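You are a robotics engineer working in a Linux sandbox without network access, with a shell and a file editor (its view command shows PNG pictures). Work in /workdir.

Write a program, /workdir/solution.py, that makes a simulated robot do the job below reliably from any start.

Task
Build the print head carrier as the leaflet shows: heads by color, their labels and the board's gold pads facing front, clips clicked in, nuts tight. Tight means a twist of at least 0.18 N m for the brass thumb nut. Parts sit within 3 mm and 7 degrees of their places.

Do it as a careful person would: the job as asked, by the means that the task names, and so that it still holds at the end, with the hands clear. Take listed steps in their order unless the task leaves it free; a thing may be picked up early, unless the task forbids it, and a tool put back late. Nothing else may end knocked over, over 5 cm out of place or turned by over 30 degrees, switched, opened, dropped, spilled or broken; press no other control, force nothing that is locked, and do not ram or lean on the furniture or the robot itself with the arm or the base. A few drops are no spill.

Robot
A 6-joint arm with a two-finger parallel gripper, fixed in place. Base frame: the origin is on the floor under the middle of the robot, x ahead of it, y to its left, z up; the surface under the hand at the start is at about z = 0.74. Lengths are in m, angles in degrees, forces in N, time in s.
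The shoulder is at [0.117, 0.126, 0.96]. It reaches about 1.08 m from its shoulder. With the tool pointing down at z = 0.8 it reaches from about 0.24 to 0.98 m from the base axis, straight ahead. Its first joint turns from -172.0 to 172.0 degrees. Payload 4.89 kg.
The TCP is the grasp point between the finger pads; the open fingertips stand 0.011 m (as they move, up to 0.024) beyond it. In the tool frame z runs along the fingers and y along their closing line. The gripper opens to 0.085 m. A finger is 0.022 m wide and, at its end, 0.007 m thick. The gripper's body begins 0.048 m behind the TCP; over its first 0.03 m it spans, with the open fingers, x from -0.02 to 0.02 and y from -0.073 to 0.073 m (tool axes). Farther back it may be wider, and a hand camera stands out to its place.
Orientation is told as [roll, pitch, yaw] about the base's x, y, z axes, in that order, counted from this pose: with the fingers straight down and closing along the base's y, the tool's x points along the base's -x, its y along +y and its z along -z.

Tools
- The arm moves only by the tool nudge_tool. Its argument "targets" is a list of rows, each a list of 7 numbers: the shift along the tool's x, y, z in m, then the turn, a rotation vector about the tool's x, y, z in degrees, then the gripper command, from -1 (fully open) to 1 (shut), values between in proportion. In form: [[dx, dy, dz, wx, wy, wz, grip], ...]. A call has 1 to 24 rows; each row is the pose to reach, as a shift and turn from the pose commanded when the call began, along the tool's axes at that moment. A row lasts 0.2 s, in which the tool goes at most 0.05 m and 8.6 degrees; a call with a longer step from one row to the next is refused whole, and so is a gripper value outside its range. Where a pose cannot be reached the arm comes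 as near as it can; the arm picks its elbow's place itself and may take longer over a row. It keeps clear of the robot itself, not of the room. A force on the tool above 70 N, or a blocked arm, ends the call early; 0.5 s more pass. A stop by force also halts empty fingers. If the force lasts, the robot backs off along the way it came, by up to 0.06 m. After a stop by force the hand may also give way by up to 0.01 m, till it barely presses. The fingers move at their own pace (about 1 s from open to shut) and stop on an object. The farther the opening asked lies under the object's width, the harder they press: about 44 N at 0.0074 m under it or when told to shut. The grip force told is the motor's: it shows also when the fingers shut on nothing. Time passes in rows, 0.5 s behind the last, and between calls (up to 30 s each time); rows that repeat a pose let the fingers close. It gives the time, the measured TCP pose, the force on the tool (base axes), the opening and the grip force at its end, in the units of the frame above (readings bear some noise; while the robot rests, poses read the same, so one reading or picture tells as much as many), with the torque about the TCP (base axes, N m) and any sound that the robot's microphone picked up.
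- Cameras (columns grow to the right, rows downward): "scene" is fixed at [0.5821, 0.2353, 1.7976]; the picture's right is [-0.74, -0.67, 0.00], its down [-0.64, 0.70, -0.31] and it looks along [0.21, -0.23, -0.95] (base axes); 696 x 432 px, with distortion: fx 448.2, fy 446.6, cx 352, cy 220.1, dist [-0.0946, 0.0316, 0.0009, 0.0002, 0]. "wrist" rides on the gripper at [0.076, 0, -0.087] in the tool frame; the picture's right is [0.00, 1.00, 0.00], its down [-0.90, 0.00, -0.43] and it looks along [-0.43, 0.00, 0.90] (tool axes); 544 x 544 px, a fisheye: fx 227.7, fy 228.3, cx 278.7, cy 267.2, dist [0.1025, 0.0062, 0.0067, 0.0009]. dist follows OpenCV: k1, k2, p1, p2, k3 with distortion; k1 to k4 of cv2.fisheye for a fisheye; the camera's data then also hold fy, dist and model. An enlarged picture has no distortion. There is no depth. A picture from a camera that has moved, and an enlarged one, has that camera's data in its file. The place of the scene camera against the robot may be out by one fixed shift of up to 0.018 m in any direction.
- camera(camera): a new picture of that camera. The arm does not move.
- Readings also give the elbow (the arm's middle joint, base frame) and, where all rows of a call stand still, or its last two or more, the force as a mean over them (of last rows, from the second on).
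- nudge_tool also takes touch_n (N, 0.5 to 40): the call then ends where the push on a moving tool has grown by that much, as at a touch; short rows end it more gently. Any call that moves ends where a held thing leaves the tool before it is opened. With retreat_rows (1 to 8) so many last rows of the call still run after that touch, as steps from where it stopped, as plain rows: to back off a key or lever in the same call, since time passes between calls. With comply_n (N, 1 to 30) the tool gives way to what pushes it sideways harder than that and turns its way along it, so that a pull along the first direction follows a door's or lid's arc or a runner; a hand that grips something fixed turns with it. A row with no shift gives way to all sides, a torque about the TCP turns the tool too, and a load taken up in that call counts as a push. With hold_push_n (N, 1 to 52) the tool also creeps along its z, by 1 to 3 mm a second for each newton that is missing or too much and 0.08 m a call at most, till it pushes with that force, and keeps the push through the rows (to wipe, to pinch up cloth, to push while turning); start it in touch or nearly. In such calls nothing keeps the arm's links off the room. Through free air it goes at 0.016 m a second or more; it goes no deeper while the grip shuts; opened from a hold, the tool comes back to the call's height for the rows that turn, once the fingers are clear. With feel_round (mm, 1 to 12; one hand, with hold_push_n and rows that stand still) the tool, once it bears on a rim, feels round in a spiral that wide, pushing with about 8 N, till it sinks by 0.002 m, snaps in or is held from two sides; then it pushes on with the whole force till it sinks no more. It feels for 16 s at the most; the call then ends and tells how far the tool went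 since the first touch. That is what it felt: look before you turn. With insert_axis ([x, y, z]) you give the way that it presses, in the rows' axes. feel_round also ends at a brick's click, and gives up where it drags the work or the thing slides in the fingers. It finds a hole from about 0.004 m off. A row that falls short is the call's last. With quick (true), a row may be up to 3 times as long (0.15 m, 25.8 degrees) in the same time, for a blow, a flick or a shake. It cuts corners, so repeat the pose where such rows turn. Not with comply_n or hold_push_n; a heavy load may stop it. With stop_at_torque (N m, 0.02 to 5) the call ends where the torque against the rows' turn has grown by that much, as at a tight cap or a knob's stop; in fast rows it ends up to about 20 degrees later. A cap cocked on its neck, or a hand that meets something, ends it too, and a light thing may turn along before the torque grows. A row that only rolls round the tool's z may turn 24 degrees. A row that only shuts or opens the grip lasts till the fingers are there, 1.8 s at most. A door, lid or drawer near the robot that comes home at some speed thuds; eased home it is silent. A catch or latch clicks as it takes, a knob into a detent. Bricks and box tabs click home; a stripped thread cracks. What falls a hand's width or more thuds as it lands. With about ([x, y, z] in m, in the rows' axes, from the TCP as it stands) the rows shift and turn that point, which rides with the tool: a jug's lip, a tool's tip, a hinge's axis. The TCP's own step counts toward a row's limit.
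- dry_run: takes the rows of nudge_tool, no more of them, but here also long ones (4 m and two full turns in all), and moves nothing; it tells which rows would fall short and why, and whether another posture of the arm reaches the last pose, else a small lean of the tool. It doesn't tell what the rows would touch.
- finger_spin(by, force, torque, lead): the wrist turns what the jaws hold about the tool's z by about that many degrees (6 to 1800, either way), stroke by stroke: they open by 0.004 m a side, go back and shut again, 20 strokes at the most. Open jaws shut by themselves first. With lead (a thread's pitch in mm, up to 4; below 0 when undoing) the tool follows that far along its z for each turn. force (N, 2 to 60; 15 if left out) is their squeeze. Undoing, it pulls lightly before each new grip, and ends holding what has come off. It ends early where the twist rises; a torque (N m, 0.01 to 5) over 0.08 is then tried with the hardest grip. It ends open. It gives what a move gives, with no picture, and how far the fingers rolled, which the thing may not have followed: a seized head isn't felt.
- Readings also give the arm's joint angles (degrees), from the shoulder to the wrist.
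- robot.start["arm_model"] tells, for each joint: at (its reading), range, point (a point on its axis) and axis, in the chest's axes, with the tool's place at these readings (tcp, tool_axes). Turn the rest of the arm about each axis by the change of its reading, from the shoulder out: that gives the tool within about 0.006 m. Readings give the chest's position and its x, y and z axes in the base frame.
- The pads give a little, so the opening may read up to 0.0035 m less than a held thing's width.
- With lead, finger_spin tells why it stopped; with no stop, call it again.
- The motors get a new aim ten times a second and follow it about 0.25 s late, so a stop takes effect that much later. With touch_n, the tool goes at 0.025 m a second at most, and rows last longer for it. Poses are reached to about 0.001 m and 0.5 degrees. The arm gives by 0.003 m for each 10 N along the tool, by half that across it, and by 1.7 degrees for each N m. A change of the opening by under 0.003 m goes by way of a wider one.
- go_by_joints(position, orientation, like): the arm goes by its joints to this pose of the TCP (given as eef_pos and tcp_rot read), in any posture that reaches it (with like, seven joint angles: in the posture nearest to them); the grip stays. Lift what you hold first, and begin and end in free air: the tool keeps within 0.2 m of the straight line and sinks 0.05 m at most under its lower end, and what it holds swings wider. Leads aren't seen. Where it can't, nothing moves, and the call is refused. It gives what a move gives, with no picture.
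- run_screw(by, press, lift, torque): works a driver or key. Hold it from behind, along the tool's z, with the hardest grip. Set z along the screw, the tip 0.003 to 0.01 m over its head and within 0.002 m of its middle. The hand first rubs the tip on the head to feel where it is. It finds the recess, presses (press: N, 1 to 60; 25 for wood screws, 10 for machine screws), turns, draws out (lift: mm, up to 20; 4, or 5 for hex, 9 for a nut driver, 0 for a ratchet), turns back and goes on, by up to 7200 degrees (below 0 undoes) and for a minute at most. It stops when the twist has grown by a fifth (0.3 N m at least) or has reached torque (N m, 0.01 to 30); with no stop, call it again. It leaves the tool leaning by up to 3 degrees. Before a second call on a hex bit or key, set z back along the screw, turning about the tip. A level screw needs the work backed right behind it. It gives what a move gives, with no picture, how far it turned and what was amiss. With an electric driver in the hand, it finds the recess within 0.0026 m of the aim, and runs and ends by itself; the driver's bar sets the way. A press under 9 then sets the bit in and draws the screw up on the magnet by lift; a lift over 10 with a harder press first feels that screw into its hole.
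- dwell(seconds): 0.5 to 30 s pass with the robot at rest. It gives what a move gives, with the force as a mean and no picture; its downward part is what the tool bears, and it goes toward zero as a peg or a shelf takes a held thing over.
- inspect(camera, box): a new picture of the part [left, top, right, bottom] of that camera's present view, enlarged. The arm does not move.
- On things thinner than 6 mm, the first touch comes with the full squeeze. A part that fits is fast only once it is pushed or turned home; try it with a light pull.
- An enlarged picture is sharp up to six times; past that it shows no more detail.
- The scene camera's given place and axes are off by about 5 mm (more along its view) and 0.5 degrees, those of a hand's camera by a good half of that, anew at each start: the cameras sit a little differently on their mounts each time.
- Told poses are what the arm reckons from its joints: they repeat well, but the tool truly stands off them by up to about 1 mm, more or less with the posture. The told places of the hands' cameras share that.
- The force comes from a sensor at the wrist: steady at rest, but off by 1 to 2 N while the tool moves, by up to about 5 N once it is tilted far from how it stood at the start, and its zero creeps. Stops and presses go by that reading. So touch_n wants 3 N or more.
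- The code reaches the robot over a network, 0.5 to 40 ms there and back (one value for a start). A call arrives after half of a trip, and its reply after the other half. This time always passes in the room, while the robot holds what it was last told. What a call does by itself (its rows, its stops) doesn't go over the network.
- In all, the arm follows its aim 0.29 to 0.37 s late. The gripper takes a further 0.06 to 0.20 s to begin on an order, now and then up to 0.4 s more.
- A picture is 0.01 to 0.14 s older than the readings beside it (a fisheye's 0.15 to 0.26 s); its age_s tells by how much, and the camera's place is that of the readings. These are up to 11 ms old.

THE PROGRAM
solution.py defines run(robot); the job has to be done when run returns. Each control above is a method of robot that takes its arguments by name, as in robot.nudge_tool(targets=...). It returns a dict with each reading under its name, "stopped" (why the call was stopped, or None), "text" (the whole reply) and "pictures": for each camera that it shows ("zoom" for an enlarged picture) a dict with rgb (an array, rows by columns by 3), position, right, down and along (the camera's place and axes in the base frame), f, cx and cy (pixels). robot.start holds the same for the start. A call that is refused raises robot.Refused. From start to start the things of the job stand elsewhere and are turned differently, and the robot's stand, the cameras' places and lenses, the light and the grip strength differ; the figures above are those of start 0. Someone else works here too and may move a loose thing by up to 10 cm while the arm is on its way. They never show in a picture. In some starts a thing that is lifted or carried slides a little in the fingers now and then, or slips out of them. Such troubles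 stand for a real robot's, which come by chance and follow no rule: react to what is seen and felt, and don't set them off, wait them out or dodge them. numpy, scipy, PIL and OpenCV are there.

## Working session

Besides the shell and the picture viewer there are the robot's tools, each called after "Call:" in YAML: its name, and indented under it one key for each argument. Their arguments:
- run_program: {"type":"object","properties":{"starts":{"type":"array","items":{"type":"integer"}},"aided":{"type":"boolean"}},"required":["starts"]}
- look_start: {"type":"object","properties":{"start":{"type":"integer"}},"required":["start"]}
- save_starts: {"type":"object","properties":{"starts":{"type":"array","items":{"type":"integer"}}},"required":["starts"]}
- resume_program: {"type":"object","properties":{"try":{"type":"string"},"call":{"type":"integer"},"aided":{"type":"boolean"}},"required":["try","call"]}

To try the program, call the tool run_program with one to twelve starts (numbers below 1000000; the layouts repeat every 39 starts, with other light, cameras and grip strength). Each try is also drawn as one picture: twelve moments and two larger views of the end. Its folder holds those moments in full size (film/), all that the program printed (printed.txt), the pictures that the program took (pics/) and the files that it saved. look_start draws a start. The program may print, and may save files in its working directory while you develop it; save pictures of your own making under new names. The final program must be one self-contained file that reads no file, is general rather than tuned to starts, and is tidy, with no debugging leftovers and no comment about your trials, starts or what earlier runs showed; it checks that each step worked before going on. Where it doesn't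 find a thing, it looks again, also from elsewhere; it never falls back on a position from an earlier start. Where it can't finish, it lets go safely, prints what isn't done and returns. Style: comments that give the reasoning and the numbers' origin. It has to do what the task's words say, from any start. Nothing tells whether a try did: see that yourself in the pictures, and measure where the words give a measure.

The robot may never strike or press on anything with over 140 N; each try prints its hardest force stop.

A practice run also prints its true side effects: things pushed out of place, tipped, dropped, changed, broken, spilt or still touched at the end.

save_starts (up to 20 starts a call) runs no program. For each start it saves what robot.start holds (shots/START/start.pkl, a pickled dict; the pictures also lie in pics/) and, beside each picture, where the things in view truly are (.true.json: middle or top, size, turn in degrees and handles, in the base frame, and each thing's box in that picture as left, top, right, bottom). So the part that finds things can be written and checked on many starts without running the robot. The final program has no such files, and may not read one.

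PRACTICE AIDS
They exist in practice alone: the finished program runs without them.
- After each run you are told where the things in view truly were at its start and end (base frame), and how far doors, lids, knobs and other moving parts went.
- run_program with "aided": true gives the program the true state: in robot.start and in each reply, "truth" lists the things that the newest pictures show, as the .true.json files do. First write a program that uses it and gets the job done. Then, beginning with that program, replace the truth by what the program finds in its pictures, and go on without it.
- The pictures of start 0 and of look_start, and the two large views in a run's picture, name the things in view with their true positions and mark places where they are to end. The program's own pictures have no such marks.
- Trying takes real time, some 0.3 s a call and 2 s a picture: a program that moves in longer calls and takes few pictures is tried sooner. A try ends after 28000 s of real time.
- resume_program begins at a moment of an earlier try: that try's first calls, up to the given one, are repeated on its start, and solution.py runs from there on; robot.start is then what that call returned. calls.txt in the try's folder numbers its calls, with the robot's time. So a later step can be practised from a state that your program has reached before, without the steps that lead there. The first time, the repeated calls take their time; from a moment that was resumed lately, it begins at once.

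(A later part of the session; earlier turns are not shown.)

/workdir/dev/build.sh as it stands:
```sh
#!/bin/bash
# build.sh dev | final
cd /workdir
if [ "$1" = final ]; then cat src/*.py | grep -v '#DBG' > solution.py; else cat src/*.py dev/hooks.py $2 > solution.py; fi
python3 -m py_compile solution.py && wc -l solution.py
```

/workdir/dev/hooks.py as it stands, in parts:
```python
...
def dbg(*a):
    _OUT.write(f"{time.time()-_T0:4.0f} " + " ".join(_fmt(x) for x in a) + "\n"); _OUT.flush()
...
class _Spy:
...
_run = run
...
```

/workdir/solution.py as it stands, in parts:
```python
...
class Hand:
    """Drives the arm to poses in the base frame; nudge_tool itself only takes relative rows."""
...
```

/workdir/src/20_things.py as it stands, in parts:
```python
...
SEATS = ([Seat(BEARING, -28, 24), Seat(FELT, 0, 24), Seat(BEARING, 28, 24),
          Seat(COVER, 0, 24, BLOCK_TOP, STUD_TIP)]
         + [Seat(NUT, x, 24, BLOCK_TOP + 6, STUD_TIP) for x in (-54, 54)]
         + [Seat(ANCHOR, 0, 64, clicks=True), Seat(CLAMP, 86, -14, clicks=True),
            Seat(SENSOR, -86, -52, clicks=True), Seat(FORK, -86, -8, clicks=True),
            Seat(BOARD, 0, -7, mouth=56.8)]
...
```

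Call:
run_program:
  starts: [0,1,2,3,4,6,9,10,11,12]
  aided: true

```text
start 0: the program crashed; ended at 2 s after 2 calls; force stops 0; side effects: none; picture: runs/012_start0/film.png
truly, at the start (base frame, m): rod bearing middle [0.614, 0.068, 0.75], turned 133.0 degrees; rod bearing middle [0.722, -0.026, 0.75], turned -28.0 degrees; oil felt middle [0.852, 0.18, 0.75], turned 103.0 degrees; bearing cover middle [0.907, 0.35, 0.749], turned 169.0 degrees; contact board middle [0.929, 0.22, 0.769], turned -107.0 degrees; brass thumb nut middle [0.739, 0.305, 0.748], turned -83.0 degrees; brass thumb nut middle [0.766, 0.204, 0.748], turned -76.0 degrees; encoder fork middle [1.027, -0.016, 0.753], turned 119.0 degrees; line sensor middle [0.969, -0.096, 0.754], turned -160.0 degrees; cable clamp middle [0.626, -0.335, 0.752], turned -62.0 degrees; belt anchor middle [0.849, -0.241, 0.751], turned 118.0 degrees; black print head middle [0.667, -0.139, 0.772], turned -155.0 degrees; cyan print head middle [0.858, -0.29, 0.772], turned -91.0 degrees; magenta print head middle [0.682, -0.303, 0.772], turned -90.0 degrees; yellow print head middle [0.892, -0.398, 0.772], turned -126.0 degrees; latch bar middle [0.976, -0.196, 0.747], turned -141.0 degrees
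truly, at the end (base frame, m): rod bearing middle [0.614, 0.068, 0.75], turned 133.0 degrees; rod bearing middle [0.722, -0.026, 0.75], turned -28.0 degrees; oil felt middle [0.852, 0.18, 0.75], turned 103.0 degrees; bearing cover middle [0.907, 0.35, 0.749], turned 169.0 degrees; contact board middle [0.929, 0.22, 0.769], turned -107.0 degrees; brass thumb nut middle [0.739, 0.305, 0.748], turned -83.0 degrees; brass thumb nut middle [0.766, 0.204, 0.748], turned -76.0 degrees; encoder fork middle [1.027, -0.016, 0.753], turned 119.0 degrees; line sensor middle [0.969, -0.096, 0.754], turned -160.0 degrees; cable clamp middle [0.626, -0.335, 0.752], turned -62.0 degrees; belt anchor middle [0.849, -0.241, 0.751], turned 118.0 degrees; black print head middle [0.667, -0.139, 0.772], turned -155.0 degrees; cyan print head middle [0.858, -0.29, 0.772], turned -91.0 degrees; magenta print head middle [0.682, -0.303, 0.772], turned -90.0 degrees; yellow print head middle [0.892, -0.398, 0.772], turned -126.0 degrees; latch bar middle [0.976, -0.196, 0.747], turned -141.0 degrees
Traceback (most recent call last):
  File "solution.py", line 1498, in run
    _run(_Spy(robot))
    ~~~~^^^^^^^^^^^^^
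  File "solution.py", line 1455, in run
    job.find_carrier()
    ~~~~~~~~~~~~~~~~^^
  File "solution.py", line 1222, in find_carrier
    carrier = spot_carrier(self.eye.wide())
                           ~~~~~~~~~~~~~^^
  File "solution.py", line 719, in wide
    return self.shoot([x - 108, y - 160, x + 108, y + 32])
           ~~~~~~~~~~^^^^^^^^^^^^^^^^^^^^^^^^^^^^^^^^^^^^^
  File "solution.py", line 711, in shoot
    self.biases.append((view.told @ inv(MOUNT))[:3, 3] - 1000 * np.array(reply["eef_pos"]))
                                                                         ~~~~~^^^^^^^^^^^
KeyError: 'eef_pos'

start 1: the program crashed; ended at 2 s after 2 calls; force stops 0; side effects: none; picture: runs/012_start1/film.png
truly, at the start (base frame, m): rod bearing middle [0.661, 0.113, 0.75], turned -130.0 degrees; rod bearing middle [0.617, 0.119, 0.75], turned -171.0 degrees; oil felt middle [0.782, 0.528, 0.75], turned -118.0 degrees; bearing cover middle [0.635, 0.314, 0.749], turned -161.0 degrees; contact board middle [0.833, 0.337, 0.769], turned -66.0 degrees; brass thumb nut middle [0.732, 0.408, 0.748], turned -81.0 degrees; brass thumb nut middle [0.891, 0.512, 0.748], turned -118.0 degrees; encoder fork middle [0.968, -0.228, 0.753], turned -107.0 degrees; line sensor middle [0.703, 0.09, 0.754], turned 135.0 degrees; cable clamp middle [0.57, 0.103, 0.752], turned -173.0 degrees; belt anchor middle [0.716, -0.302, 0.751], turned 60.0 degrees; black print head middle [0.849, -0.107, 0.772], turned -66.0 degrees; cyan print head middle [0.701, -0.076, 0.772], turned 99.0 degrees; magenta print head middle [0.799, -0.167, 0.772], turned -132.0 degrees; yellow print head middle [0.676, -0.192, 0.772], turned -131.0 degrees; latch bar middle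 [0.882, -0.049, 0.747], turned -174.0 degrees
truly, at the end (base frame, m): rod bearing middle [0.661, 0.113, 0.75], turned -130.0 degrees; rod bearing middle [0.617, 0.119, 0.75], turned -171.0 degrees; oil felt middle [0.782, 0.528, 0.75], turned -118.0 degrees; bearing cover middle [0.635, 0.314, 0.749], turned -161.0 degrees; contact board middle [0.833, 0.337, 0.769], turned -66.0 degrees; brass thumb nut middle [0.732, 0.408, 0.748], turned -81.0 degrees; brass thumb nut middle [0.891, 0.512, 0.748], turned -118.0 degrees; encoder fork middle [0.968, -0.228, 0.753], turned -107.0 degrees; line sensor middle [0.703, 0.09, 0.754], turned 135.0 degrees; cable clamp middle [0.57, 0.103, 0.752], turned -173.0 degrees; belt anchor middle [0.716, -0.302, 0.751], turned 60.0 degrees; black print head middle [0.849, -0.107, 0.772], turned -66.0 degrees; cyan print head middle [0.701, -0.076, 0.772], turned 99.0 degrees; magenta print head middle [0.799, -0.167, 0.772], turned -132.0 degrees; yellow print head middle [0.676, -0.192, 0.772], turned -131.0 degrees; latch bar middle [0.882, -0.049, 0.747], turned -174.0 degrees
Traceback (most recent call last):
  File "solution.py", line 1498, in run
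    _run(_Spy(robot))
    ~~~~^^^^^^^^^^^^^
  File "solution.py", line 1455, in run
    job.find_carrier()
    ~~~~~~~~~~~~~~~~^^
  File "solution.py", line 1222, in find_carrier
    carrier = spot_carrier(self.eye.wide())
                           ~~~~~~~~~~~~~^^
  File "solution.py", line 719, in wide
    return self.shoot([x - 108, y - 160, x + 108, y + 32])
           ~~~~~~~~~~^^^^^^^^^^^^^^^^^^^^^^^^^^^^^^^^^^^^^
  File "solution.py", line 711, in shoot
    self.biases.append((view.told @ inv(MOUNT))[:3, 3] - 1000 * np.array(reply["eef_pos"]))
                                                                         ~~~~~^^^^^^^^^^^
KeyError: 'eef_pos'

start 2: the program crashed; ended at 3 s after 2 calls; force stops 0; side effects: none; picture: runs/012_start2/film.png
truly, at the start (base frame, m): rod bearing middle [0.959, -0.084, 0.75], turned -17.0 degrees; rod bearing middle [0.97, 0.304, 0.75], turned 44.0 degrees; oil felt middle [0.936, 0.367, 0.75], turned -120.0 degrees; bearing cover middle [0.589, 0.345, 0.749], turned 113.0 degrees; contact board middle [0.853, 0.283, 0.769], turned -90.0 degrees; brass thumb nut middle [0.85, 0.401, 0.748], turned -53.0 degrees; brass thumb nut middle [0.788, 0.433, 0.748], turned -74.0 degrees; encoder fork middle [0.677, -0.076, 0.753], turned -139.0 degrees; line sensor middle [0.75, -0.367, 0.754], turned 105.0 degrees; cable clamp middle [0.916, -0.076, 0.752], turned 118.0 degrees; belt anchor middle [0.607, -0.164, 0.751], turned 140.0 degrees; black print head middle [0.738, -0.103, 0.772], turned -80.0 degrees; cyan print head middle [0.769, -0.197, 0.772], turned -68.0 degrees; magenta print head middle [0.849, -0.129, 0.772], turned 96.0 degrees; yellow print head middle [0.749, -0.259, 0.772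], turned -88.0 degrees; latch bar middle [0.634, 0.124, 0.747], turned -152.0 degrees
truly, at the end (base frame, m): rod bearing middle [0.959, -0.084, 0.75], turned -17.0 degrees; rod bearing middle [0.97, 0.304, 0.75], turned 44.0 degrees; oil felt middle [0.936, 0.367, 0.75], turned -120.0 degrees; bearing cover middle [0.589, 0.345, 0.749], turned 113.0 degrees; contact board middle [0.853, 0.283, 0.769], turned -90.0 degrees; brass thumb nut middle [0.85, 0.401, 0.748], turned -53.0 degrees; brass thumb nut middle [0.788, 0.433, 0.748], turned -74.0 degrees; encoder fork middle [0.677, -0.076, 0.753], turned -139.0 degrees; line sensor middle [0.75, -0.367, 0.754], turned 105.0 degrees; cable clamp middle [0.916, -0.076, 0.752], turned 118.0 degrees; belt anchor middle [0.607, -0.164, 0.751], turned 140.0 degrees; black print head middle [0.738, -0.103, 0.772], turned -80.0 degrees; cyan print head middle [0.769, -0.197, 0.772], turned -68.0 degrees; magenta print head middle [0.849, -0.129, 0.772], turned 96.0 degrees; yellow print head middle [0.749, -0.259, 0.772], turned -88.0 degrees; latch bar middle [0.634, 0.124, 0.747], turned -152.0 degrees
Traceback (most recent call last):
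  File "solution.py", line 1498, in run
    _run(_Spy(robot))
    ~~~~^^^^^^^^^^^^^
  File "solution.py", line 1455, in run
    job.find_carrier()
    ~~~~~~~~~~~~~~~~^^
  File "solution.py", line 1222, in find_carrier
    carrier = spot_carrier(self.eye.wide())
                           ~~~~~~~~~~~~~^^
  File "solution.py", line 719, in wide
    return self.shoot([x - 108, y - 160, x + 108, y + 32])
           ~~~~~~~~~~^^^^^^^^^^^^^^^^^^^^^^^^^^^^^^^^^^^^^
  File "solution.py", line 711, in shoot
    self.biases.append((view.told @ inv(MOUNT))[:3, 3] - 1000 * np.array(reply["eef_pos"]))
                                                                         ~~~~~^^^^^^^^^^^
KeyError: 'eef_pos'

start 3: the program crashed; ended at 2 s after 2 calls; force stops 0; side effects: none; picture: runs/012_start3/film.png
truly, at the start (base frame, m): rod bearing middle [0.839, 0.35, 0.75], turned -31.0 degrees; rod bearing middle [0.919, 0.428, 0.75], turned -66.0 degrees; oil felt middle [0.702, 0.088, 0.75], turned -159.0 degrees; bearing cover middle [0.642, 0.231, 0.749], turned -93.0 degrees; contact board middle [0.839, 0.229, 0.769], turned -91.0 degrees; brass thumb nut middle [0.698, 0.365, 0.748], turned -88.0 degrees; brass thumb nut middle [0.773, 0.247, 0.748], turned 150.0 degrees; encoder fork middle [0.751, 0.163, 0.753], turned -121.0 degrees; line sensor middle [0.733, -0.128, 0.754], turned 156.0 degrees; cable clamp middle [0.808, -0.385, 0.752], turned 99.0 degrees; belt anchor middle [0.894, -0.266, 0.751], turned -160.0 degrees; black print head middle [0.644, -0.06, 0.772], turned -108.0 degrees; cyan print head middle [0.678, -0.117, 0.772], turned -80.0 degrees; magenta print head middle [0.74, -0.185, 0.772], turned -99.0 degrees; yellow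 print head middle [0.711, -0.286, 0.772], turned -82.0 degrees; latch bar middle [0.953, -0.016, 0.747], turned 105.0 degrees
truly, at the end (base frame, m): rod bearing middle [0.839, 0.35, 0.75], turned -31.0 degrees; rod bearing middle [0.919, 0.428, 0.75], turned -66.0 degrees; oil felt middle [0.702, 0.088, 0.75], turned -159.0 degrees; bearing cover middle [0.642, 0.231, 0.749], turned -93.0 degrees; contact board middle [0.839, 0.229, 0.769], turned -91.0 degrees; brass thumb nut middle [0.698, 0.365, 0.748], turned -88.0 degrees; brass thumb nut middle [0.773, 0.247, 0.748], turned 150.0 degrees; encoder fork middle [0.751, 0.163, 0.753], turned -121.0 degrees; line sensor middle [0.733, -0.128, 0.754], turned 156.0 degrees; cable clamp middle [0.808, -0.385, 0.752], turned 99.0 degrees; belt anchor middle [0.894, -0.266, 0.751], turned -160.0 degrees; black print head middle [0.644, -0.06, 0.772], turned -108.0 degrees; cyan print head middle [0.678, -0.117, 0.772], turned -80.0 degrees; magenta print head middle [0.74, -0.185, 0.772], turned -99.0 degrees; yellow print head middle [0.711, -0.286, 0.772], turned -82.0 degrees; latch bar middle [0.953, -0.016, 0.747], turned 105.0 degrees
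Traceback (most recent call last):
  File "solution.py", line 1498, in run
    _run(_Spy(robot))
    ~~~~^^^^^^^^^^^^^
  File "solution.py", line 1455, in run
    job.find_carrier()
    ~~~~~~~~~~~~~~~~^^
  File "solution.py", line 1222, in find_carrier
    carrier = spot_carrier(self.eye.wide())
                           ~~~~~~~~~~~~~^^
  File "solution.py", line 719, in wide
    return self.shoot([x - 108, y - 160, x + 108, y + 32])
           ~~~~~~~~~~^^^^^^^^^^^^^^^^^^^^^^^^^^^^^^^^^^^^^
  File "solution.py", line 711, in shoot
    self.biases.append((view.told @ inv(MOUNT))[:3, 3] - 1000 * np.array(reply["eef_pos"]))
                                                                         ~~~~~^^^^^^^^^^^
KeyError: 'eef_pos'

start 4: the program crashed; ended at 2 s after 2 calls; force stops 0; side effects: none; picture: runs/012_start4/film.png
truly, at the start (base frame, m): rod bearing middle [0.625, 0.493, 0.75], turned 110.0 degrees; rod bearing middle [0.741, 0.302, 0.75], turned 127.0 degrees; oil felt middle [0.8, 0.332, 0.75], turned 13.0 degrees; bearing cover middle [0.613, 0.237, 0.749], turned 73.0 degrees; contact board middle [0.909, 0.304, 0.769], turned -75.0 degrees; brass thumb nut middle [0.842, 0.346, 0.748], turned -76.0 degrees; brass thumb nut middle [0.756, 0.486, 0.748], turned -115.0 degrees; encoder fork middle [0.577, 0.079, 0.753], turned -71.0 degrees; line sensor middle [0.813, -0.044, 0.754], turned -15.0 degrees; cable clamp middle [0.699, -0.335, 0.752], turned -93.0 degrees; belt anchor middle [0.952, -0.068, 0.751], turned 134.0 degrees; black print head middle [0.64, 0.036, 0.772], turned -110.0 degrees; cyan print head middle [0.832, -0.099, 0.772], turned -69.0 degrees; magenta print head middle [0.661, -0.166, 0.772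], turned -84.0 degrees; yellow print head middle [0.818, -0.23, 0.772], turned 61.0 degrees; latch bar middle [1.023, -0.238, 0.747], turned -162.0 degrees
truly, at the end (base frame, m): rod bearing middle [0.625, 0.493, 0.75], turned 110.0 degrees; rod bearing middle [0.741, 0.302, 0.75], turned 127.0 degrees; oil felt middle [0.8, 0.332, 0.75], turned 13.0 degrees; bearing cover middle [0.613, 0.237, 0.749], turned 73.0 degrees; contact board middle [0.909, 0.304, 0.769], turned -75.0 degrees; brass thumb nut middle [0.842, 0.346, 0.748], turned -76.0 degrees; brass thumb nut middle [0.756, 0.486, 0.748], turned -115.0 degrees; encoder fork middle [0.577, 0.079, 0.753], turned -71.0 degrees; line sensor middle [0.813, -0.044, 0.754], turned -15.0 degrees; cable clamp middle [0.699, -0.335, 0.752], turned -93.0 degrees; belt anchor middle [0.952, -0.068, 0.751], turned 134.0 degrees; black print head middle [0.64, 0.036, 0.772], turned -110.0 degrees; cyan print head middle [0.832, -0.099, 0.772], turned -69.0 degrees; magenta print head middle [0.661, -0.166, 0.772], turned -84.0 degrees; yellow print head middle [0.818, -0.23, 0.772], turned 61.0 degrees; latch bar middle [1.023, -0.238, 0.747], turned -162.0 degrees
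Traceback (most recent call last):
  File "solution.py", line 1498, in run
    _run(_Spy(robot))
    ~~~~^^^^^^^^^^^^^
  File "solution.py", line 1455, in run
    job.find_carrier()
    ~~~~~~~~~~~~~~~~^^
  File "solution.py", line 1222, in find_carrier
    carrier = spot_carrier(self.eye.wide())
                           ~~~~~~~~~~~~~^^
  File "solution.py", line 719, in wide
    return self.shoot([x - 108, y - 160, x + 108, y + 32])
           ~~~~~~~~~~^^^^^^^^^^^^^^^^^^^^^^^^^^^^^^^^^^^^^
  File "solution.py", line 711, in shoot
    self.biases.append((view.told @ inv(MOUNT))[:3, 3] - 1000 * np.array(reply["eef_pos"]))
                                                                         ~~~~~^^^^^^^^^^^
KeyError: 'eef_pos'

start 6: the program crashed; ended at 2 s after 2 calls; force stops 0; side effects: none; picture: runs/012_start6/film.png
truly, at the start (base frame, m): rod bearing middle [0.759, -0.077, 0.75], turned -151.0 degrees; rod bearing middle [0.911, 0.415, 0.75], turned -4.0 degrees; oil felt middle [0.579, 0.144, 0.75], turned -8.0 degrees; bearing cover middle [0.749, 0.29, 0.749], turned 98.0 degrees; contact board middle [0.905, 0.287, 0.769], turned -84.0 degrees; brass thumb nut middle [0.667, 0.432, 0.748], turned -104.0 degrees; brass thumb nut middle [0.754, 0.423, 0.748], turned -60.0 degrees; encoder fork middle [0.935, -0.298, 0.753], turned -150.0 degrees; line sensor middle [0.718, -0.286, 0.754], turned 143.0 degrees; cable clamp middle [0.539, 0.064, 0.752], turned -150.0 degrees; belt anchor middle [0.509, -0.11, 0.751], turned -160.0 degrees; black print head middle [0.775, -0.152, 0.772], turned -92.0 degrees; cyan print head middle [0.679, -0.157, 0.772], turned -85.0 degrees; magenta print head middle [0.792, -0.232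, 0.772], turned -74.0 degrees; yellow print head middle [0.694, -0.219, 0.772], turned 156.0 degrees; latch bar middle [0.712, -0.37, 0.747], turned -51.0 degrees
truly, at the end (base frame, m): rod bearing middle [0.759, -0.077, 0.75], turned -151.0 degrees; rod bearing middle [0.911, 0.415, 0.75], turned -4.0 degrees; oil felt middle [0.579, 0.144, 0.75], turned -8.0 degrees; bearing cover middle [0.749, 0.29, 0.749], turned 98.0 degrees; contact board middle [0.905, 0.287, 0.769], turned -84.0 degrees; brass thumb nut middle [0.667, 0.432, 0.748], turned -104.0 degrees; brass thumb nut middle [0.754, 0.423, 0.748], turned -60.0 degrees; encoder fork middle [0.935, -0.298, 0.753], turned -150.0 degrees; line sensor middle [0.718, -0.286, 0.754], turned 143.0 degrees; cable clamp middle [0.539, 0.064, 0.752], turned -150.0 degrees; belt anchor middle [0.509, -0.11, 0.751], turned -160.0 degrees; black print head middle [0.775, -0.152, 0.772], turned -92.0 degrees; cyan print head middle [0.679, -0.157, 0.772], turned -85.0 degrees; magenta print head middle [0.792, -0.232, 0.772], turned -74.0 degrees; yellow print head middle [0.694, -0.219, 0.772], turned 156.0 degrees; latch bar middle [0.712, -0.37, 0.747], turned -51.0 degrees
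Traceback (most recent call last):
  File "solution.py", line 1498, in run
    _run(_Spy(robot))
    ~~~~^^^^^^^^^^^^^
  File "solution.py", line 1455, in run
    job.find_carrier()
    ~~~~~~~~~~~~~~~~^^
  File "solution.py", line 1222, in find_carrier
    carrier = spot_carrier(self.eye.wide())
                           ~~~~~~~~~~~~~^^
  File "solution.py", line 719, in wide
    return self.shoot([x - 108, y - 160, x + 108, y + 32])
           ~~~~~~~~~~^^^^^^^^^^^^^^^^^^^^^^^^^^^^^^^^^^^^^
  File "solution.py", line 711, in shoot
    self.biases.append((view.told @ inv(MOUNT))[:3, 3] - 1000 * np.array(reply["eef_pos"]))
                                                                         ~~~~~^^^^^^^^^^^
KeyError: 'eef_pos'

start 9: the program crashed; ended at 2 s after 2 calls; force stops 0; side effects: none; picture: runs/012_start9/film.png
truly, at the start (base frame, m): rod bearing middle [0.986, 0.323, 0.75], turned -170.0 degrees; rod bearing middle [0.967, 0.158, 0.75], turned -111.0 degrees; oil felt middle [1.031, 0.414, 0.75], turned 108.0 degrees; bearing cover middle [0.609, 0.176, 0.749], turned 169.0 degrees; contact board middle [0.839, 0.344, 0.769], turned -64.0 degrees; brass thumb nut middle [0.656, 0.38, 0.748], turned -81.0 degrees; brass thumb nut middle [0.774, 0.456, 0.748], turned -83.0 degrees; encoder fork middle [0.849, 0.244, 0.753], turned -156.0 degrees; line sensor middle [0.743, 0.073, 0.754], turned 156.0 degrees; cable clamp middle [0.958, -0.218, 0.752], turned -21.0 degrees; belt anchor middle [0.979, 0.043, 0.751], turned -137.0 degrees; black print head middle [0.798, -0.079, 0.772], turned 25.0 degrees; cyan print head middle [0.908, -0.12, 0.772], turned -98.0 degrees; magenta print head middle [0.766, -0.208,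 0.772], turned -106.0 degrees; yellow print head middle [0.822, -0.295, 0.772], turned -104.0 degrees; latch bar middle [0.609, -0.046, 0.747], turned 139.0 degrees
truly, at the end (base frame, m): rod bearing middle [0.986, 0.323, 0.75], turned -170.0 degrees; rod bearing middle [0.967, 0.158, 0.75], turned -111.0 degrees; oil felt middle [1.031, 0.414, 0.75], turned 108.0 degrees; bearing cover middle [0.609, 0.176, 0.749], turned 169.0 degrees; contact board middle [0.839, 0.344, 0.769], turned -64.0 degrees; brass thumb nut middle [0.656, 0.38, 0.748], turned -81.0 degrees; brass thumb nut middle [0.774, 0.456, 0.748], turned -83.0 degrees; encoder fork middle [0.849, 0.244, 0.753], turned -156.0 degrees; line sensor middle [0.743, 0.073, 0.754], turned 156.0 degrees; cable clamp middle [0.958, -0.218, 0.752], turned -21.0 degrees; belt anchor middle [0.979, 0.043, 0.751], turned -137.0 degrees; black print head middle [0.798, -0.079, 0.772], turned 25.0 degrees; cyan print head middle [0.908, -0.12, 0.772], turned -98.0 degrees; magenta print head middle [0.766, -0.208, 0.772], turned -106.0 degrees; yellow print head middle [0.822, -0.295, 0.772], turned -104.0 degrees; latch bar middle [0.609, -0.046, 0.747], turned 139.0 degrees
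Traceback (most recent call last):
  File "solution.py", line 1498, in run
    _run(_Spy(robot))
    ~~~~^^^^^^^^^^^^^
  File "solution.py", line 1455, in run
    job.find_carrier()
    ~~~~~~~~~~~~~~~~^^
  File "solution.py", line 1222, in find_carrier
    carrier = spot_carrier(self.eye.wide())
                           ~~~~~~~~~~~~~^^
  File "solution.py", line 719, in wide
    return self.shoot([x - 108, y - 160, x + 108, y + 32])
           ~~~~~~~~~~^^^^^^^^^^^^^^^^^^^^^^^^^^^^^^^^^^^^^
  File "solution.py", line 711, in shoot
    self.biases.append((view.told @ inv(MOUNT))[:3, 3] - 1000 * np.array(reply["eef_pos"]))
                                                                         ~~~~~^^^^^^^^^^^
KeyError: 'eef_pos'

start 10: the program crashed; ended at 1 s after 2 calls; force stops 0; side effects: none; picture: runs/012_start10/film.png
truly, at the start (base frame, m): rod bearing middle [0.604, 0.304, 0.75], turned 70.0 degrees; rod bearing middle [0.618, 0.087, 0.75], turned -84.0 degrees; oil felt middle [0.678, 0.375, 0.75], turned -18.0 degrees; bearing cover middle [0.783, 0.536, 0.749], turned 177.0 degrees; contact board middle [0.848, 0.306, 0.769], turned -117.0 degrees; brass thumb nut middle [0.647, 0.439, 0.748], turned -119.0 degrees; brass thumb nut middle [0.844, 0.484, 0.748], turned -42.0 degrees; encoder fork middle [0.788, -0.046, 0.753], turned -25.0 degrees; line sensor middle [0.737, -0.043, 0.754], turned 16.0 degrees; cable clamp middle [0.719, -0.246, 0.752], turned 106.0 degrees; belt anchor middle [0.773, -0.15, 0.751], turned -104.0 degrees; black print head middle [0.66, 0.023, 0.772], turned -121.0 degrees; cyan print head middle [0.833, -0.135, 0.772], turned 90.0 degrees; magenta print head middle [0.725, -0.1,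 0.772], turned -135.0 degrees; yellow print head middle [0.626, -0.251, 0.772], turned -71.0 degrees; latch bar middle [0.868, -0.371, 0.747], turned 56.0 degrees
truly, at the end (base frame, m): rod bearing middle [0.604, 0.304, 0.75], turned 70.0 degrees; rod bearing middle [0.618, 0.087, 0.75], turned -84.0 degrees; oil felt middle [0.678, 0.375, 0.75], turned -18.0 degrees; bearing cover middle [0.783, 0.536, 0.749], turned 177.0 degrees; contact board middle [0.848, 0.306, 0.769], turned -117.0 degrees; brass thumb nut middle [0.647, 0.439, 0.748], turned -119.0 degrees; brass thumb nut middle [0.844, 0.484, 0.748], turned -42.0 degrees; encoder fork middle [0.788, -0.046, 0.753], turned -25.0 degrees; line sensor middle [0.737, -0.043, 0.754], turned 16.0 degrees; cable clamp middle [0.719, -0.246, 0.752], turned 106.0 degrees; belt anchor middle [0.773, -0.15, 0.751], turned -104.0 degrees; black print head middle [0.66, 0.023, 0.772], turned -121.0 degrees; cyan print head middle [0.833, -0.135, 0.772], turned 90.0 degrees; magenta print head middle [0.725, -0.1, 0.772], turned -135.0 degrees; yellow print head middle [0.626, -0.251, 0.772], turned -71.0 degrees; latch bar middle [0.868, -0.371, 0.747], turned 56.0 degrees
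Traceback (most recent call last):
  File "solution.py", line 1498, in run
    _run(_Spy(robot))
    ~~~~^^^^^^^^^^^^^
  File "solution.py", line 1455, in run
    job.find_carrier()
    ~~~~~~~~~~~~~~~~^^
  File "solution.py", line 1222, in find_carrier
    carrier = spot_carrier(self.eye.wide())
                           ~~~~~~~~~~~~~^^
  File "solution.py", line 719, in wide
    return self.shoot([x - 108, y - 160, x + 108, y + 32])
           ~~~~~~~~~~^^^^^^^^^^^^^^^^^^^^^^^^^^^^^^^^^^^^^
  File "solution.py", line 711, in shoot
    self.biases.append((view.told @ inv(MOUNT))[:3, 3] - 1000 * np.array(reply["eef_pos"]))
                                                                         ~~~~~^^^^^^^^^^^
KeyError: 'eef_pos'

start 11: the program crashed; ended at 2 s after 2 calls; force stops 0; side effects: none; picture: runs/012_start11/film.png
truly, at the start (base frame, m): rod bearing middle [0.618, 0.243, 0.75], turned 17.0 degrees; rod bearing middle [0.802, 0.26, 0.75], turned -172.0 degrees; oil felt middle [0.629, 0.496, 0.75], turned 71.0 degrees; bearing cover middle [0.575, 0.161, 0.749], turned 170.0 degrees; contact board middle [0.714, 0.354, 0.769], turned -70.0 degrees; brass thumb nut middle [0.596, 0.363, 0.748], turned -103.0 degrees; brass thumb nut middle [0.81, 0.327, 0.748], turned 65.0 degrees; encoder fork middle [0.646, -0.233, 0.753], turned 44.0 degrees; line sensor middle [0.867, -0.234, 0.754], turned 164.0 degrees; cable clamp middle [0.829, -0.218, 0.752], turned 10.0 degrees; belt anchor middle [0.966, -0.139, 0.751], turned 136.0 degrees; black print head middle [0.625, 0.066, 0.772], turned -91.0 degrees; cyan print head middle [0.655, -0.079, 0.772], turned 51.0 degrees; magenta print head middle [0.786, -0.071, 0.772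], turned 62.0 degrees; yellow print head middle [0.744, -0.126, 0.772], turned -69.0 degrees; latch bar middle [0.859, -0.38, 0.747], turned -49.0 degrees
truly, at the end (base frame, m): rod bearing middle [0.618, 0.243, 0.75], turned 17.0 degrees; rod bearing middle [0.802, 0.26, 0.75], turned -172.0 degrees; oil felt middle [0.629, 0.496, 0.75], turned 71.0 degrees; bearing cover middle [0.575, 0.161, 0.749], turned 170.0 degrees; contact board middle [0.714, 0.354, 0.769], turned -70.0 degrees; brass thumb nut middle [0.596, 0.363, 0.748], turned -103.0 degrees; brass thumb nut middle [0.81, 0.327, 0.748], turned 65.0 degrees; encoder fork middle [0.646, -0.233, 0.753], turned 44.0 degrees; line sensor middle [0.867, -0.234, 0.754], turned 164.0 degrees; cable clamp middle [0.829, -0.218, 0.752], turned 10.0 degrees; belt anchor middle [0.966, -0.139, 0.751], turned 136.0 degrees; black print head middle [0.625, 0.066, 0.772], turned -91.0 degrees; cyan print head middle [0.655, -0.079, 0.772], turned 51.0 degrees; magenta print head middle [0.786, -0.071, 0.772], turned 62.0 degrees; yellow print head middle [0.744, -0.126, 0.772], turned -69.0 degrees; latch bar middle [0.859, -0.38, 0.747], turned -49.0 degrees
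Traceback (most recent call last):
  File "solution.py", line 1498, in run
    _run(_Spy(robot))
    ~~~~^^^^^^^^^^^^^
  File "solution.py", line 1455, in run
    job.find_carrier()
    ~~~~~~~~~~~~~~~~^^
  File "solution.py", line 1222, in find_carrier
    carrier = spot_carrier(self.eye.wide())
                           ~~~~~~~~~~~~~^^
  File "solution.py", line 719, in wide
    return self.shoot([x - 108, y - 160, x + 108, y + 32])
           ~~~~~~~~~~^^^^^^^^^^^^^^^^^^^^^^^^^^^^^^^^^^^^^
  File "solution.py", line 711, in shoot
    self.biases.append((view.told @ inv(MOUNT))[:3, 3] - 1000 * np.array(reply["eef_pos"]))
                                                                         ~~~~~^^^^^^^^^^^
KeyError: 'eef_pos'

start 12: the program crashed; ended at 3 s after 2 calls; force stops 0; side effects: none; picture: runs/012_start12/film.png
truly, at the start (base frame, m): rod bearing middle [0.641, 0.359, 0.75], turned -118.0 degrees; rod bearing middle [0.692, 0.241, 0.75], turned -154.0 degrees; oil felt middle [0.968, 0.045, 0.75], turned -115.0 degrees; bearing cover middle [0.808, 0.287, 0.749], turned -102.0 degrees; contact board middle [0.954, 0.234, 0.769], turned -55.0 degrees; brass thumb nut middle [0.69, 0.443, 0.748], turned 155.0 degrees; brass thumb nut middle [0.734, 0.35, 0.748], turned -80.0 degrees; encoder fork middle [0.831, -0.163, 0.753], turned -79.0 degrees; line sensor middle [0.785, -0.24, 0.754], turned 138.0 degrees; cable clamp middle [0.96, -0.045, 0.752], turned -101.0 degrees; belt anchor middle [0.865, -0.109, 0.751], turned -154.0 degrees; black print head middle [0.778, -0.117, 0.772], turned 29.0 degrees; cyan print head middle [0.613, -0.11, 0.772], turned 30.0 degrees; magenta print head middle [0.665, -0.178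, 0.772], turned -66.0 degrees; yellow print head middle [0.755, -0.298, 0.772], turned -105.0 degrees; latch bar middle [0.885, -0.35, 0.747], turned 131.0 degrees
truly, at the end (base frame, m): rod bearing middle [0.641, 0.359, 0.75], turned -118.0 degrees; rod bearing middle [0.692, 0.241, 0.75], turned -154.0 degrees; oil felt middle [0.968, 0.045, 0.75], turned -115.0 degrees; bearing cover middle [0.808, 0.287, 0.749], turned -102.0 degrees; contact board middle [0.954, 0.234, 0.769], turned -55.0 degrees; brass thumb nut middle [0.69, 0.443, 0.748], turned 155.0 degrees; brass thumb nut middle [0.734, 0.35, 0.748], turned -80.0 degrees; encoder fork middle [0.831, -0.163, 0.753], turned -79.0 degrees; line sensor middle [0.785, -0.24, 0.754], turned 138.0 degrees; cable clamp middle [0.96, -0.045, 0.752], turned -101.0 degrees; belt anchor middle [0.865, -0.109, 0.751], turned -154.0 degrees; black print head middle [0.778, -0.117, 0.772], turned 29.0 degrees; cyan print head middle [0.613, -0.11, 0.772], turned 30.0 degrees; magenta print head middle [0.665, -0.178, 0.772], turned -66.0 degrees; yellow print head middle [0.755, -0.298, 0.772], turned -105.0 degrees; latch bar middle [0.885, -0.35, 0.747], turned 131.0 degrees
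Traceback (most recent call last):
  File "solution.py", line 1498, in run
    _run(_Spy(robot))
    ~~~~^^^^^^^^^^^^^
  File "solution.py", line 1455, in run
    job.find_carrier()
    ~~~~~~~~~~~~~~~~^^
  File "solution.py", line 1222, in find_carrier
    carrier = spot_carrier(self.eye.wide())
                           ~~~~~~~~~~~~~^^
  File "solution.py", line 719, in wide
    return self.shoot([x - 108, y - 160, x + 108, y + 32])
           ~~~~~~~~~~^^^^^^^^^^^^^^^^^^^^^^^^^^^^^^^^^^^^^
  File "solution.py", line 711, in shoot
    self.biases.append((view.told @ inv(MOUNT))[:3, 3] - 1000 * np.array(reply["eef_pos"]))
                                                                         ~~~~~^^^^^^^^^^^
KeyError: 'eef_pos'
```

```bash
cd /workdir && rm -rf runs/012_*
python3 - <<'EOF'
def sub(f,a,b,n=1):
    s=open(f).read(); assert a in s,(f,a); open(f,'w').write(s.replace(a,b,n))
sub('src/45_eye.py','np.array(reply["eef_pos"])','np.array(self.hand.reply["eef_pos"])')
sub('dev/hooks.py','''    _run(_Spy(robot))''','''    import traceback
    try: _run(_Spy(robot))
    except Exception: dbg("CRASH", traceback.format_exc())''')
EOF
cat > dev/quick.py <<'EOF'
SEATS[:] = [SEATS[0], SEATS[6], SEATS[10], SEATS[11]]
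EOF
dev/build.sh dev dev/quick.py
```

```text
1501 solution.py
```

Call:
run_program:
  starts: [7]
  aided: true

```text
start 7: the program ran to its end; ended at 201 s after 125 calls; force stops 0; side effects: none; picture: runs/013_start7/film.png
truly, at the start (base frame, m): rod bearing middle [0.726, 0.364, 0.75], turned -157.0 degrees; rod bearing middle [0.828, 0.11, 0.75], turned -39.0 degrees; oil felt middle [0.585, 0.252, 0.75], turned -139.0 degrees; bearing cover middle [0.681, 0.421, 0.749], turned -1.0 degrees; contact board middle [0.821, 0.408, 0.769], turned -111.0 degrees; brass thumb nut middle [0.739, 0.51, 0.748], turned -101.0 degrees; brass thumb nut middle [0.559, 0.487, 0.748], turned 87.0 degrees; encoder fork middle [0.858, 0.181, 0.753], turned 45.0 degrees; line sensor middle [0.494, -0.18, 0.754], turned 151.0 degrees; cable clamp middle [0.884, -0.109, 0.752], turned 129.0 degrees; belt anchor middle [0.718, 0.012, 0.751], turned -77.0 degrees; black print head middle [0.608, -0.008, 0.772], turned -135.0 degrees; cyan print head middle [0.532, -0.009, 0.772], turned -57.0 degrees; magenta print head middle [0.58, -0.128, 0.772], turned -78.0 degrees; yellow print head middle [0.743, -0.162, 0.772], turned 60.0 degrees; latch bar middle [0.722, -0.054, 0.747], turned -22.0 degrees
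truly, at the end (base frame, m): rod bearing middle [0.733, 0.193, 0.774], turned -90.0 degrees; rod bearing middle [0.828, 0.11, 0.75], turned -39.0 degrees; oil felt middle [0.585, 0.252, 0.75], turned -139.0 degrees; bearing cover middle [0.681, 0.421, 0.749], turned -1.0 degrees; contact board middle [0.702, 0.165, 0.787], turned -90.0 degrees; brass thumb nut middle [0.739, 0.51, 0.748], turned -101.0 degrees; brass thumb nut middle [0.559, 0.487, 0.748], turned 87.0 degrees; encoder fork middle [0.858, 0.181, 0.753], turned 45.0 degrees; line sensor middle [0.494, -0.18, 0.754], turned 151.0 degrees; cable clamp middle [0.884, -0.109, 0.752], turned 129.0 degrees; belt anchor middle [0.773, 0.165, 0.775], turned -90.0 degrees; black print head middle [0.675, 0.201, 0.796], turned -90.0 degrees; cyan print head middle [0.532, -0.009, 0.772], turned -57.0 degrees; magenta print head middle [0.58, -0.128, 0.772], turned -78.0 degrees; yellow print head middle [0.743, -0.162, 0.772], turned 60.0 degrees; latch bar middle [0.722, -0.054, 0.747], turned -22.0 degrees
```

```bash
cd /workdir; r=$(ls -d runs/* | tail -1); echo $r; grep -v " pic " $r/dbg.txt | sed -e "s/stopped in row \([0-9]*\): the force on the tool changed by as much as was asked; the commanded pose now lies on the row's line, as far along as the tool got/TOUCH\1/" | cut -c1-200
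```

```text
runs/013_start7
  24 calibrate [ 2.65 0.5 -0.09 -3.18 1.67 0.61 0.1 0.2 0.01] 0.87 [[-0.13 0.27 -0.08 -0.07 0.1 -0.09]
 [-0.11 0.24 -0.19 -0.11 -0.01 0.18]
 [-0.04 0.32 -0.51 -0.02 0.32 -0.07]]
  24 carrier [708.68 164.53] -89.95
  36 bias [-0.13 -0.14 0.09] [-0.19 -0.21 -0.08]
  69 survey missing []
  69 ===== rod bearing 44.20
  84 examine rod bearing [[0.92 [ 0.07 -0.24 0. 180. 0. ]]]
  85 marks [8.70 -2.49]
  85 direct 0.00 34.00
  90 check 0.95 [ 0.27 -0.19 0. 0. 0. 0.45]
  98 gripped 20.00 20.00 43.80 [-0.64 -0.16 -0.25 -0.1 0.2 0.1 ]
  99 in hand A [-0.49 0.08 -0.13 0.01 0.01 -0.04] 1.00 broad [-0.9 0.07 0.12 0.01 1.71 -0.02] 1.00
 106 bias [-0.49 -0.43 0.1 ] [-0.28 -0.24 -0.03]
 106 in hand B [-0.46 0.12 -0.03 -0.05 0.04 0.07] 1.00 broad [-1. 0.12 0.55 -0.04 1.37 0.03] 1.00
 112 seat [-0.33 0.22 -0.12] 0.50 told-aim [ 0.08 0.26 0.08 0.04 -0.1 -0.11]
 116 down 0 0 off [ 0.28 0.03 -0.64] F [-1.5 0. 6.6] [-0.02 -0.04 0.01] 20.00 None 
 118 pushed off [ 0.24 0.29 -0.74] F [-3. -0.2 13. ] [-0.01 0.07 0.00] 20.00 None 
 122 ===== belt anchor 86.30
 125 examine belt anchor [[0.89 [ -0.26 0.41 -0.5 179.9 0. ]]]
 125 direct 0.00 26.00
 128 check 0.90 [-0.01 0.43 0. 0. 0. 0.41]
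 133 gripped 12.00 12.00 44.20 [-0.4 -0.38 0.14 0.1 -0.3 -0.3 ]
 135 in hand A [-0.24 0.17 -0.05 -0.07 0.03 0.12] 1.00 broad [ 0.65 0.02 -2.4 -0.01 2.69 0.01] 1.00
 141 in hand B [-0.84 0.18 -0.14 -0.05 -0.04 0.08] 0.83 broad [ 0.48 0.06 -2.17 -0.04 2.86 0.03] 1.00
 148 seat [-0.24 -0.11 0.44] 0.88 told-aim [ 0.08 -0.1 -0.25 -0.05 -0.1 0.12]
 152 down 0 0 off [-1.4 0.09 -0.98] F [-0.4 0.5 0.6] [0.10 -0.02 0.01] 12.00 TOUCH15 snap
 155 pushed off [-1.4 0.11 -0.98] F [-0.9 3.5 10.3] [0.20 0.13 -0.01] 12.00 None snap
 159 ===== contact board 122.30
 162 examine contact board [[0.84 [ -0.01 -0.86 0. -179.85 0. ]]]
 163 marks [-34.34 47.49]
 163 direct 2.00 16.00
 166 bias [-0.04 -0.13 -0.03] [-0.26 -0.22 0. ]
 166 check 0.73 [-0.67 -0.15 0. 0. 0. 0.18]
 172 gripped 2.00 2.40 38.40 [ 0.78 -0.3 -0.26 -0.26 -0.2 -0.25]
 174 in hand A [-0.36 0.16 -0.02 -0. 0.07 0.2 ] 0.94 broad [-3.13 0.12 -2.42 -0.13 5.42 0.06] 0.95
 181 in hand B [-0.49 0.22 -0.07 0.03 0.03 0.02] 0.96 broad [-0.33 0.18 -1.02 0.08 0.39 0.02] 1.00
 187 seat [-0.09 0.48 0.19] 0.96 told-aim [-0.25 -0. 0.15 0.06 -0.06 -0.08]
 202 down 0 0 off [-0.13 -0.06 -1.01] F [-2.5 -0.5 7.2] [0.14 -0.05 -0.01] 2.40 None 
 206 pushed off [-0.23 0.04 -1.11] F [-4.8 -0.6 13.8] [0.13 -0.01 0.00] 2.40 None 
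 216 ===== black print head 160.80
 219 examine black print head [[0.94 [ -0.37 0.73 0. 179.93 0. ]]]
 219 marks [-35.11 -8.23]
 219 direct 0.00 58.00
 222 check 0.97 [ 0.09 0.21 0. 0. 0. -0.29]
 228 gripped 44.00 44.00 43.30 [-0.39 0.26 -0.75 0. -0.1 0.23]
 229 in hand A [-0.49 0.12 -0.39 -0.05 0.25 -0.08] 1.00 broad [-0.28 0.11 -0.67 -0.05 0.15 -0.03] 1.00
 235 in hand B [-0.44 0.14 -0.33 -0.03 0.18 -0.2 ] 1.00 broad [-0.26 0.14 -0.58 -0.01 0.09 -0.12] 1.00
 240 seat [0.14 0.03 0.16] 0.98 told-aim [-0.02 -0.2 -0.18 0.09 -0.12 -0.1 ]
 252 down 0 0 off [-0.46 -0.27 -0.92] F [1.2 0.6 0.9] [-0.01 0.08 0.00] 44.00 TOUCH15 snap
 256 pushed off [-0.46 -0.31 -0.92] F [-2.7 -0.3 13.4] [-0.04 0.24 -0.01] 44.00 None snap
 261 bias [-0.22 -0.2 -0.03] [-0.28 -0.2 0.01]
```

```bash
cd /workdir && dev/build.sh dev
```

```text
1500 solution.py
```

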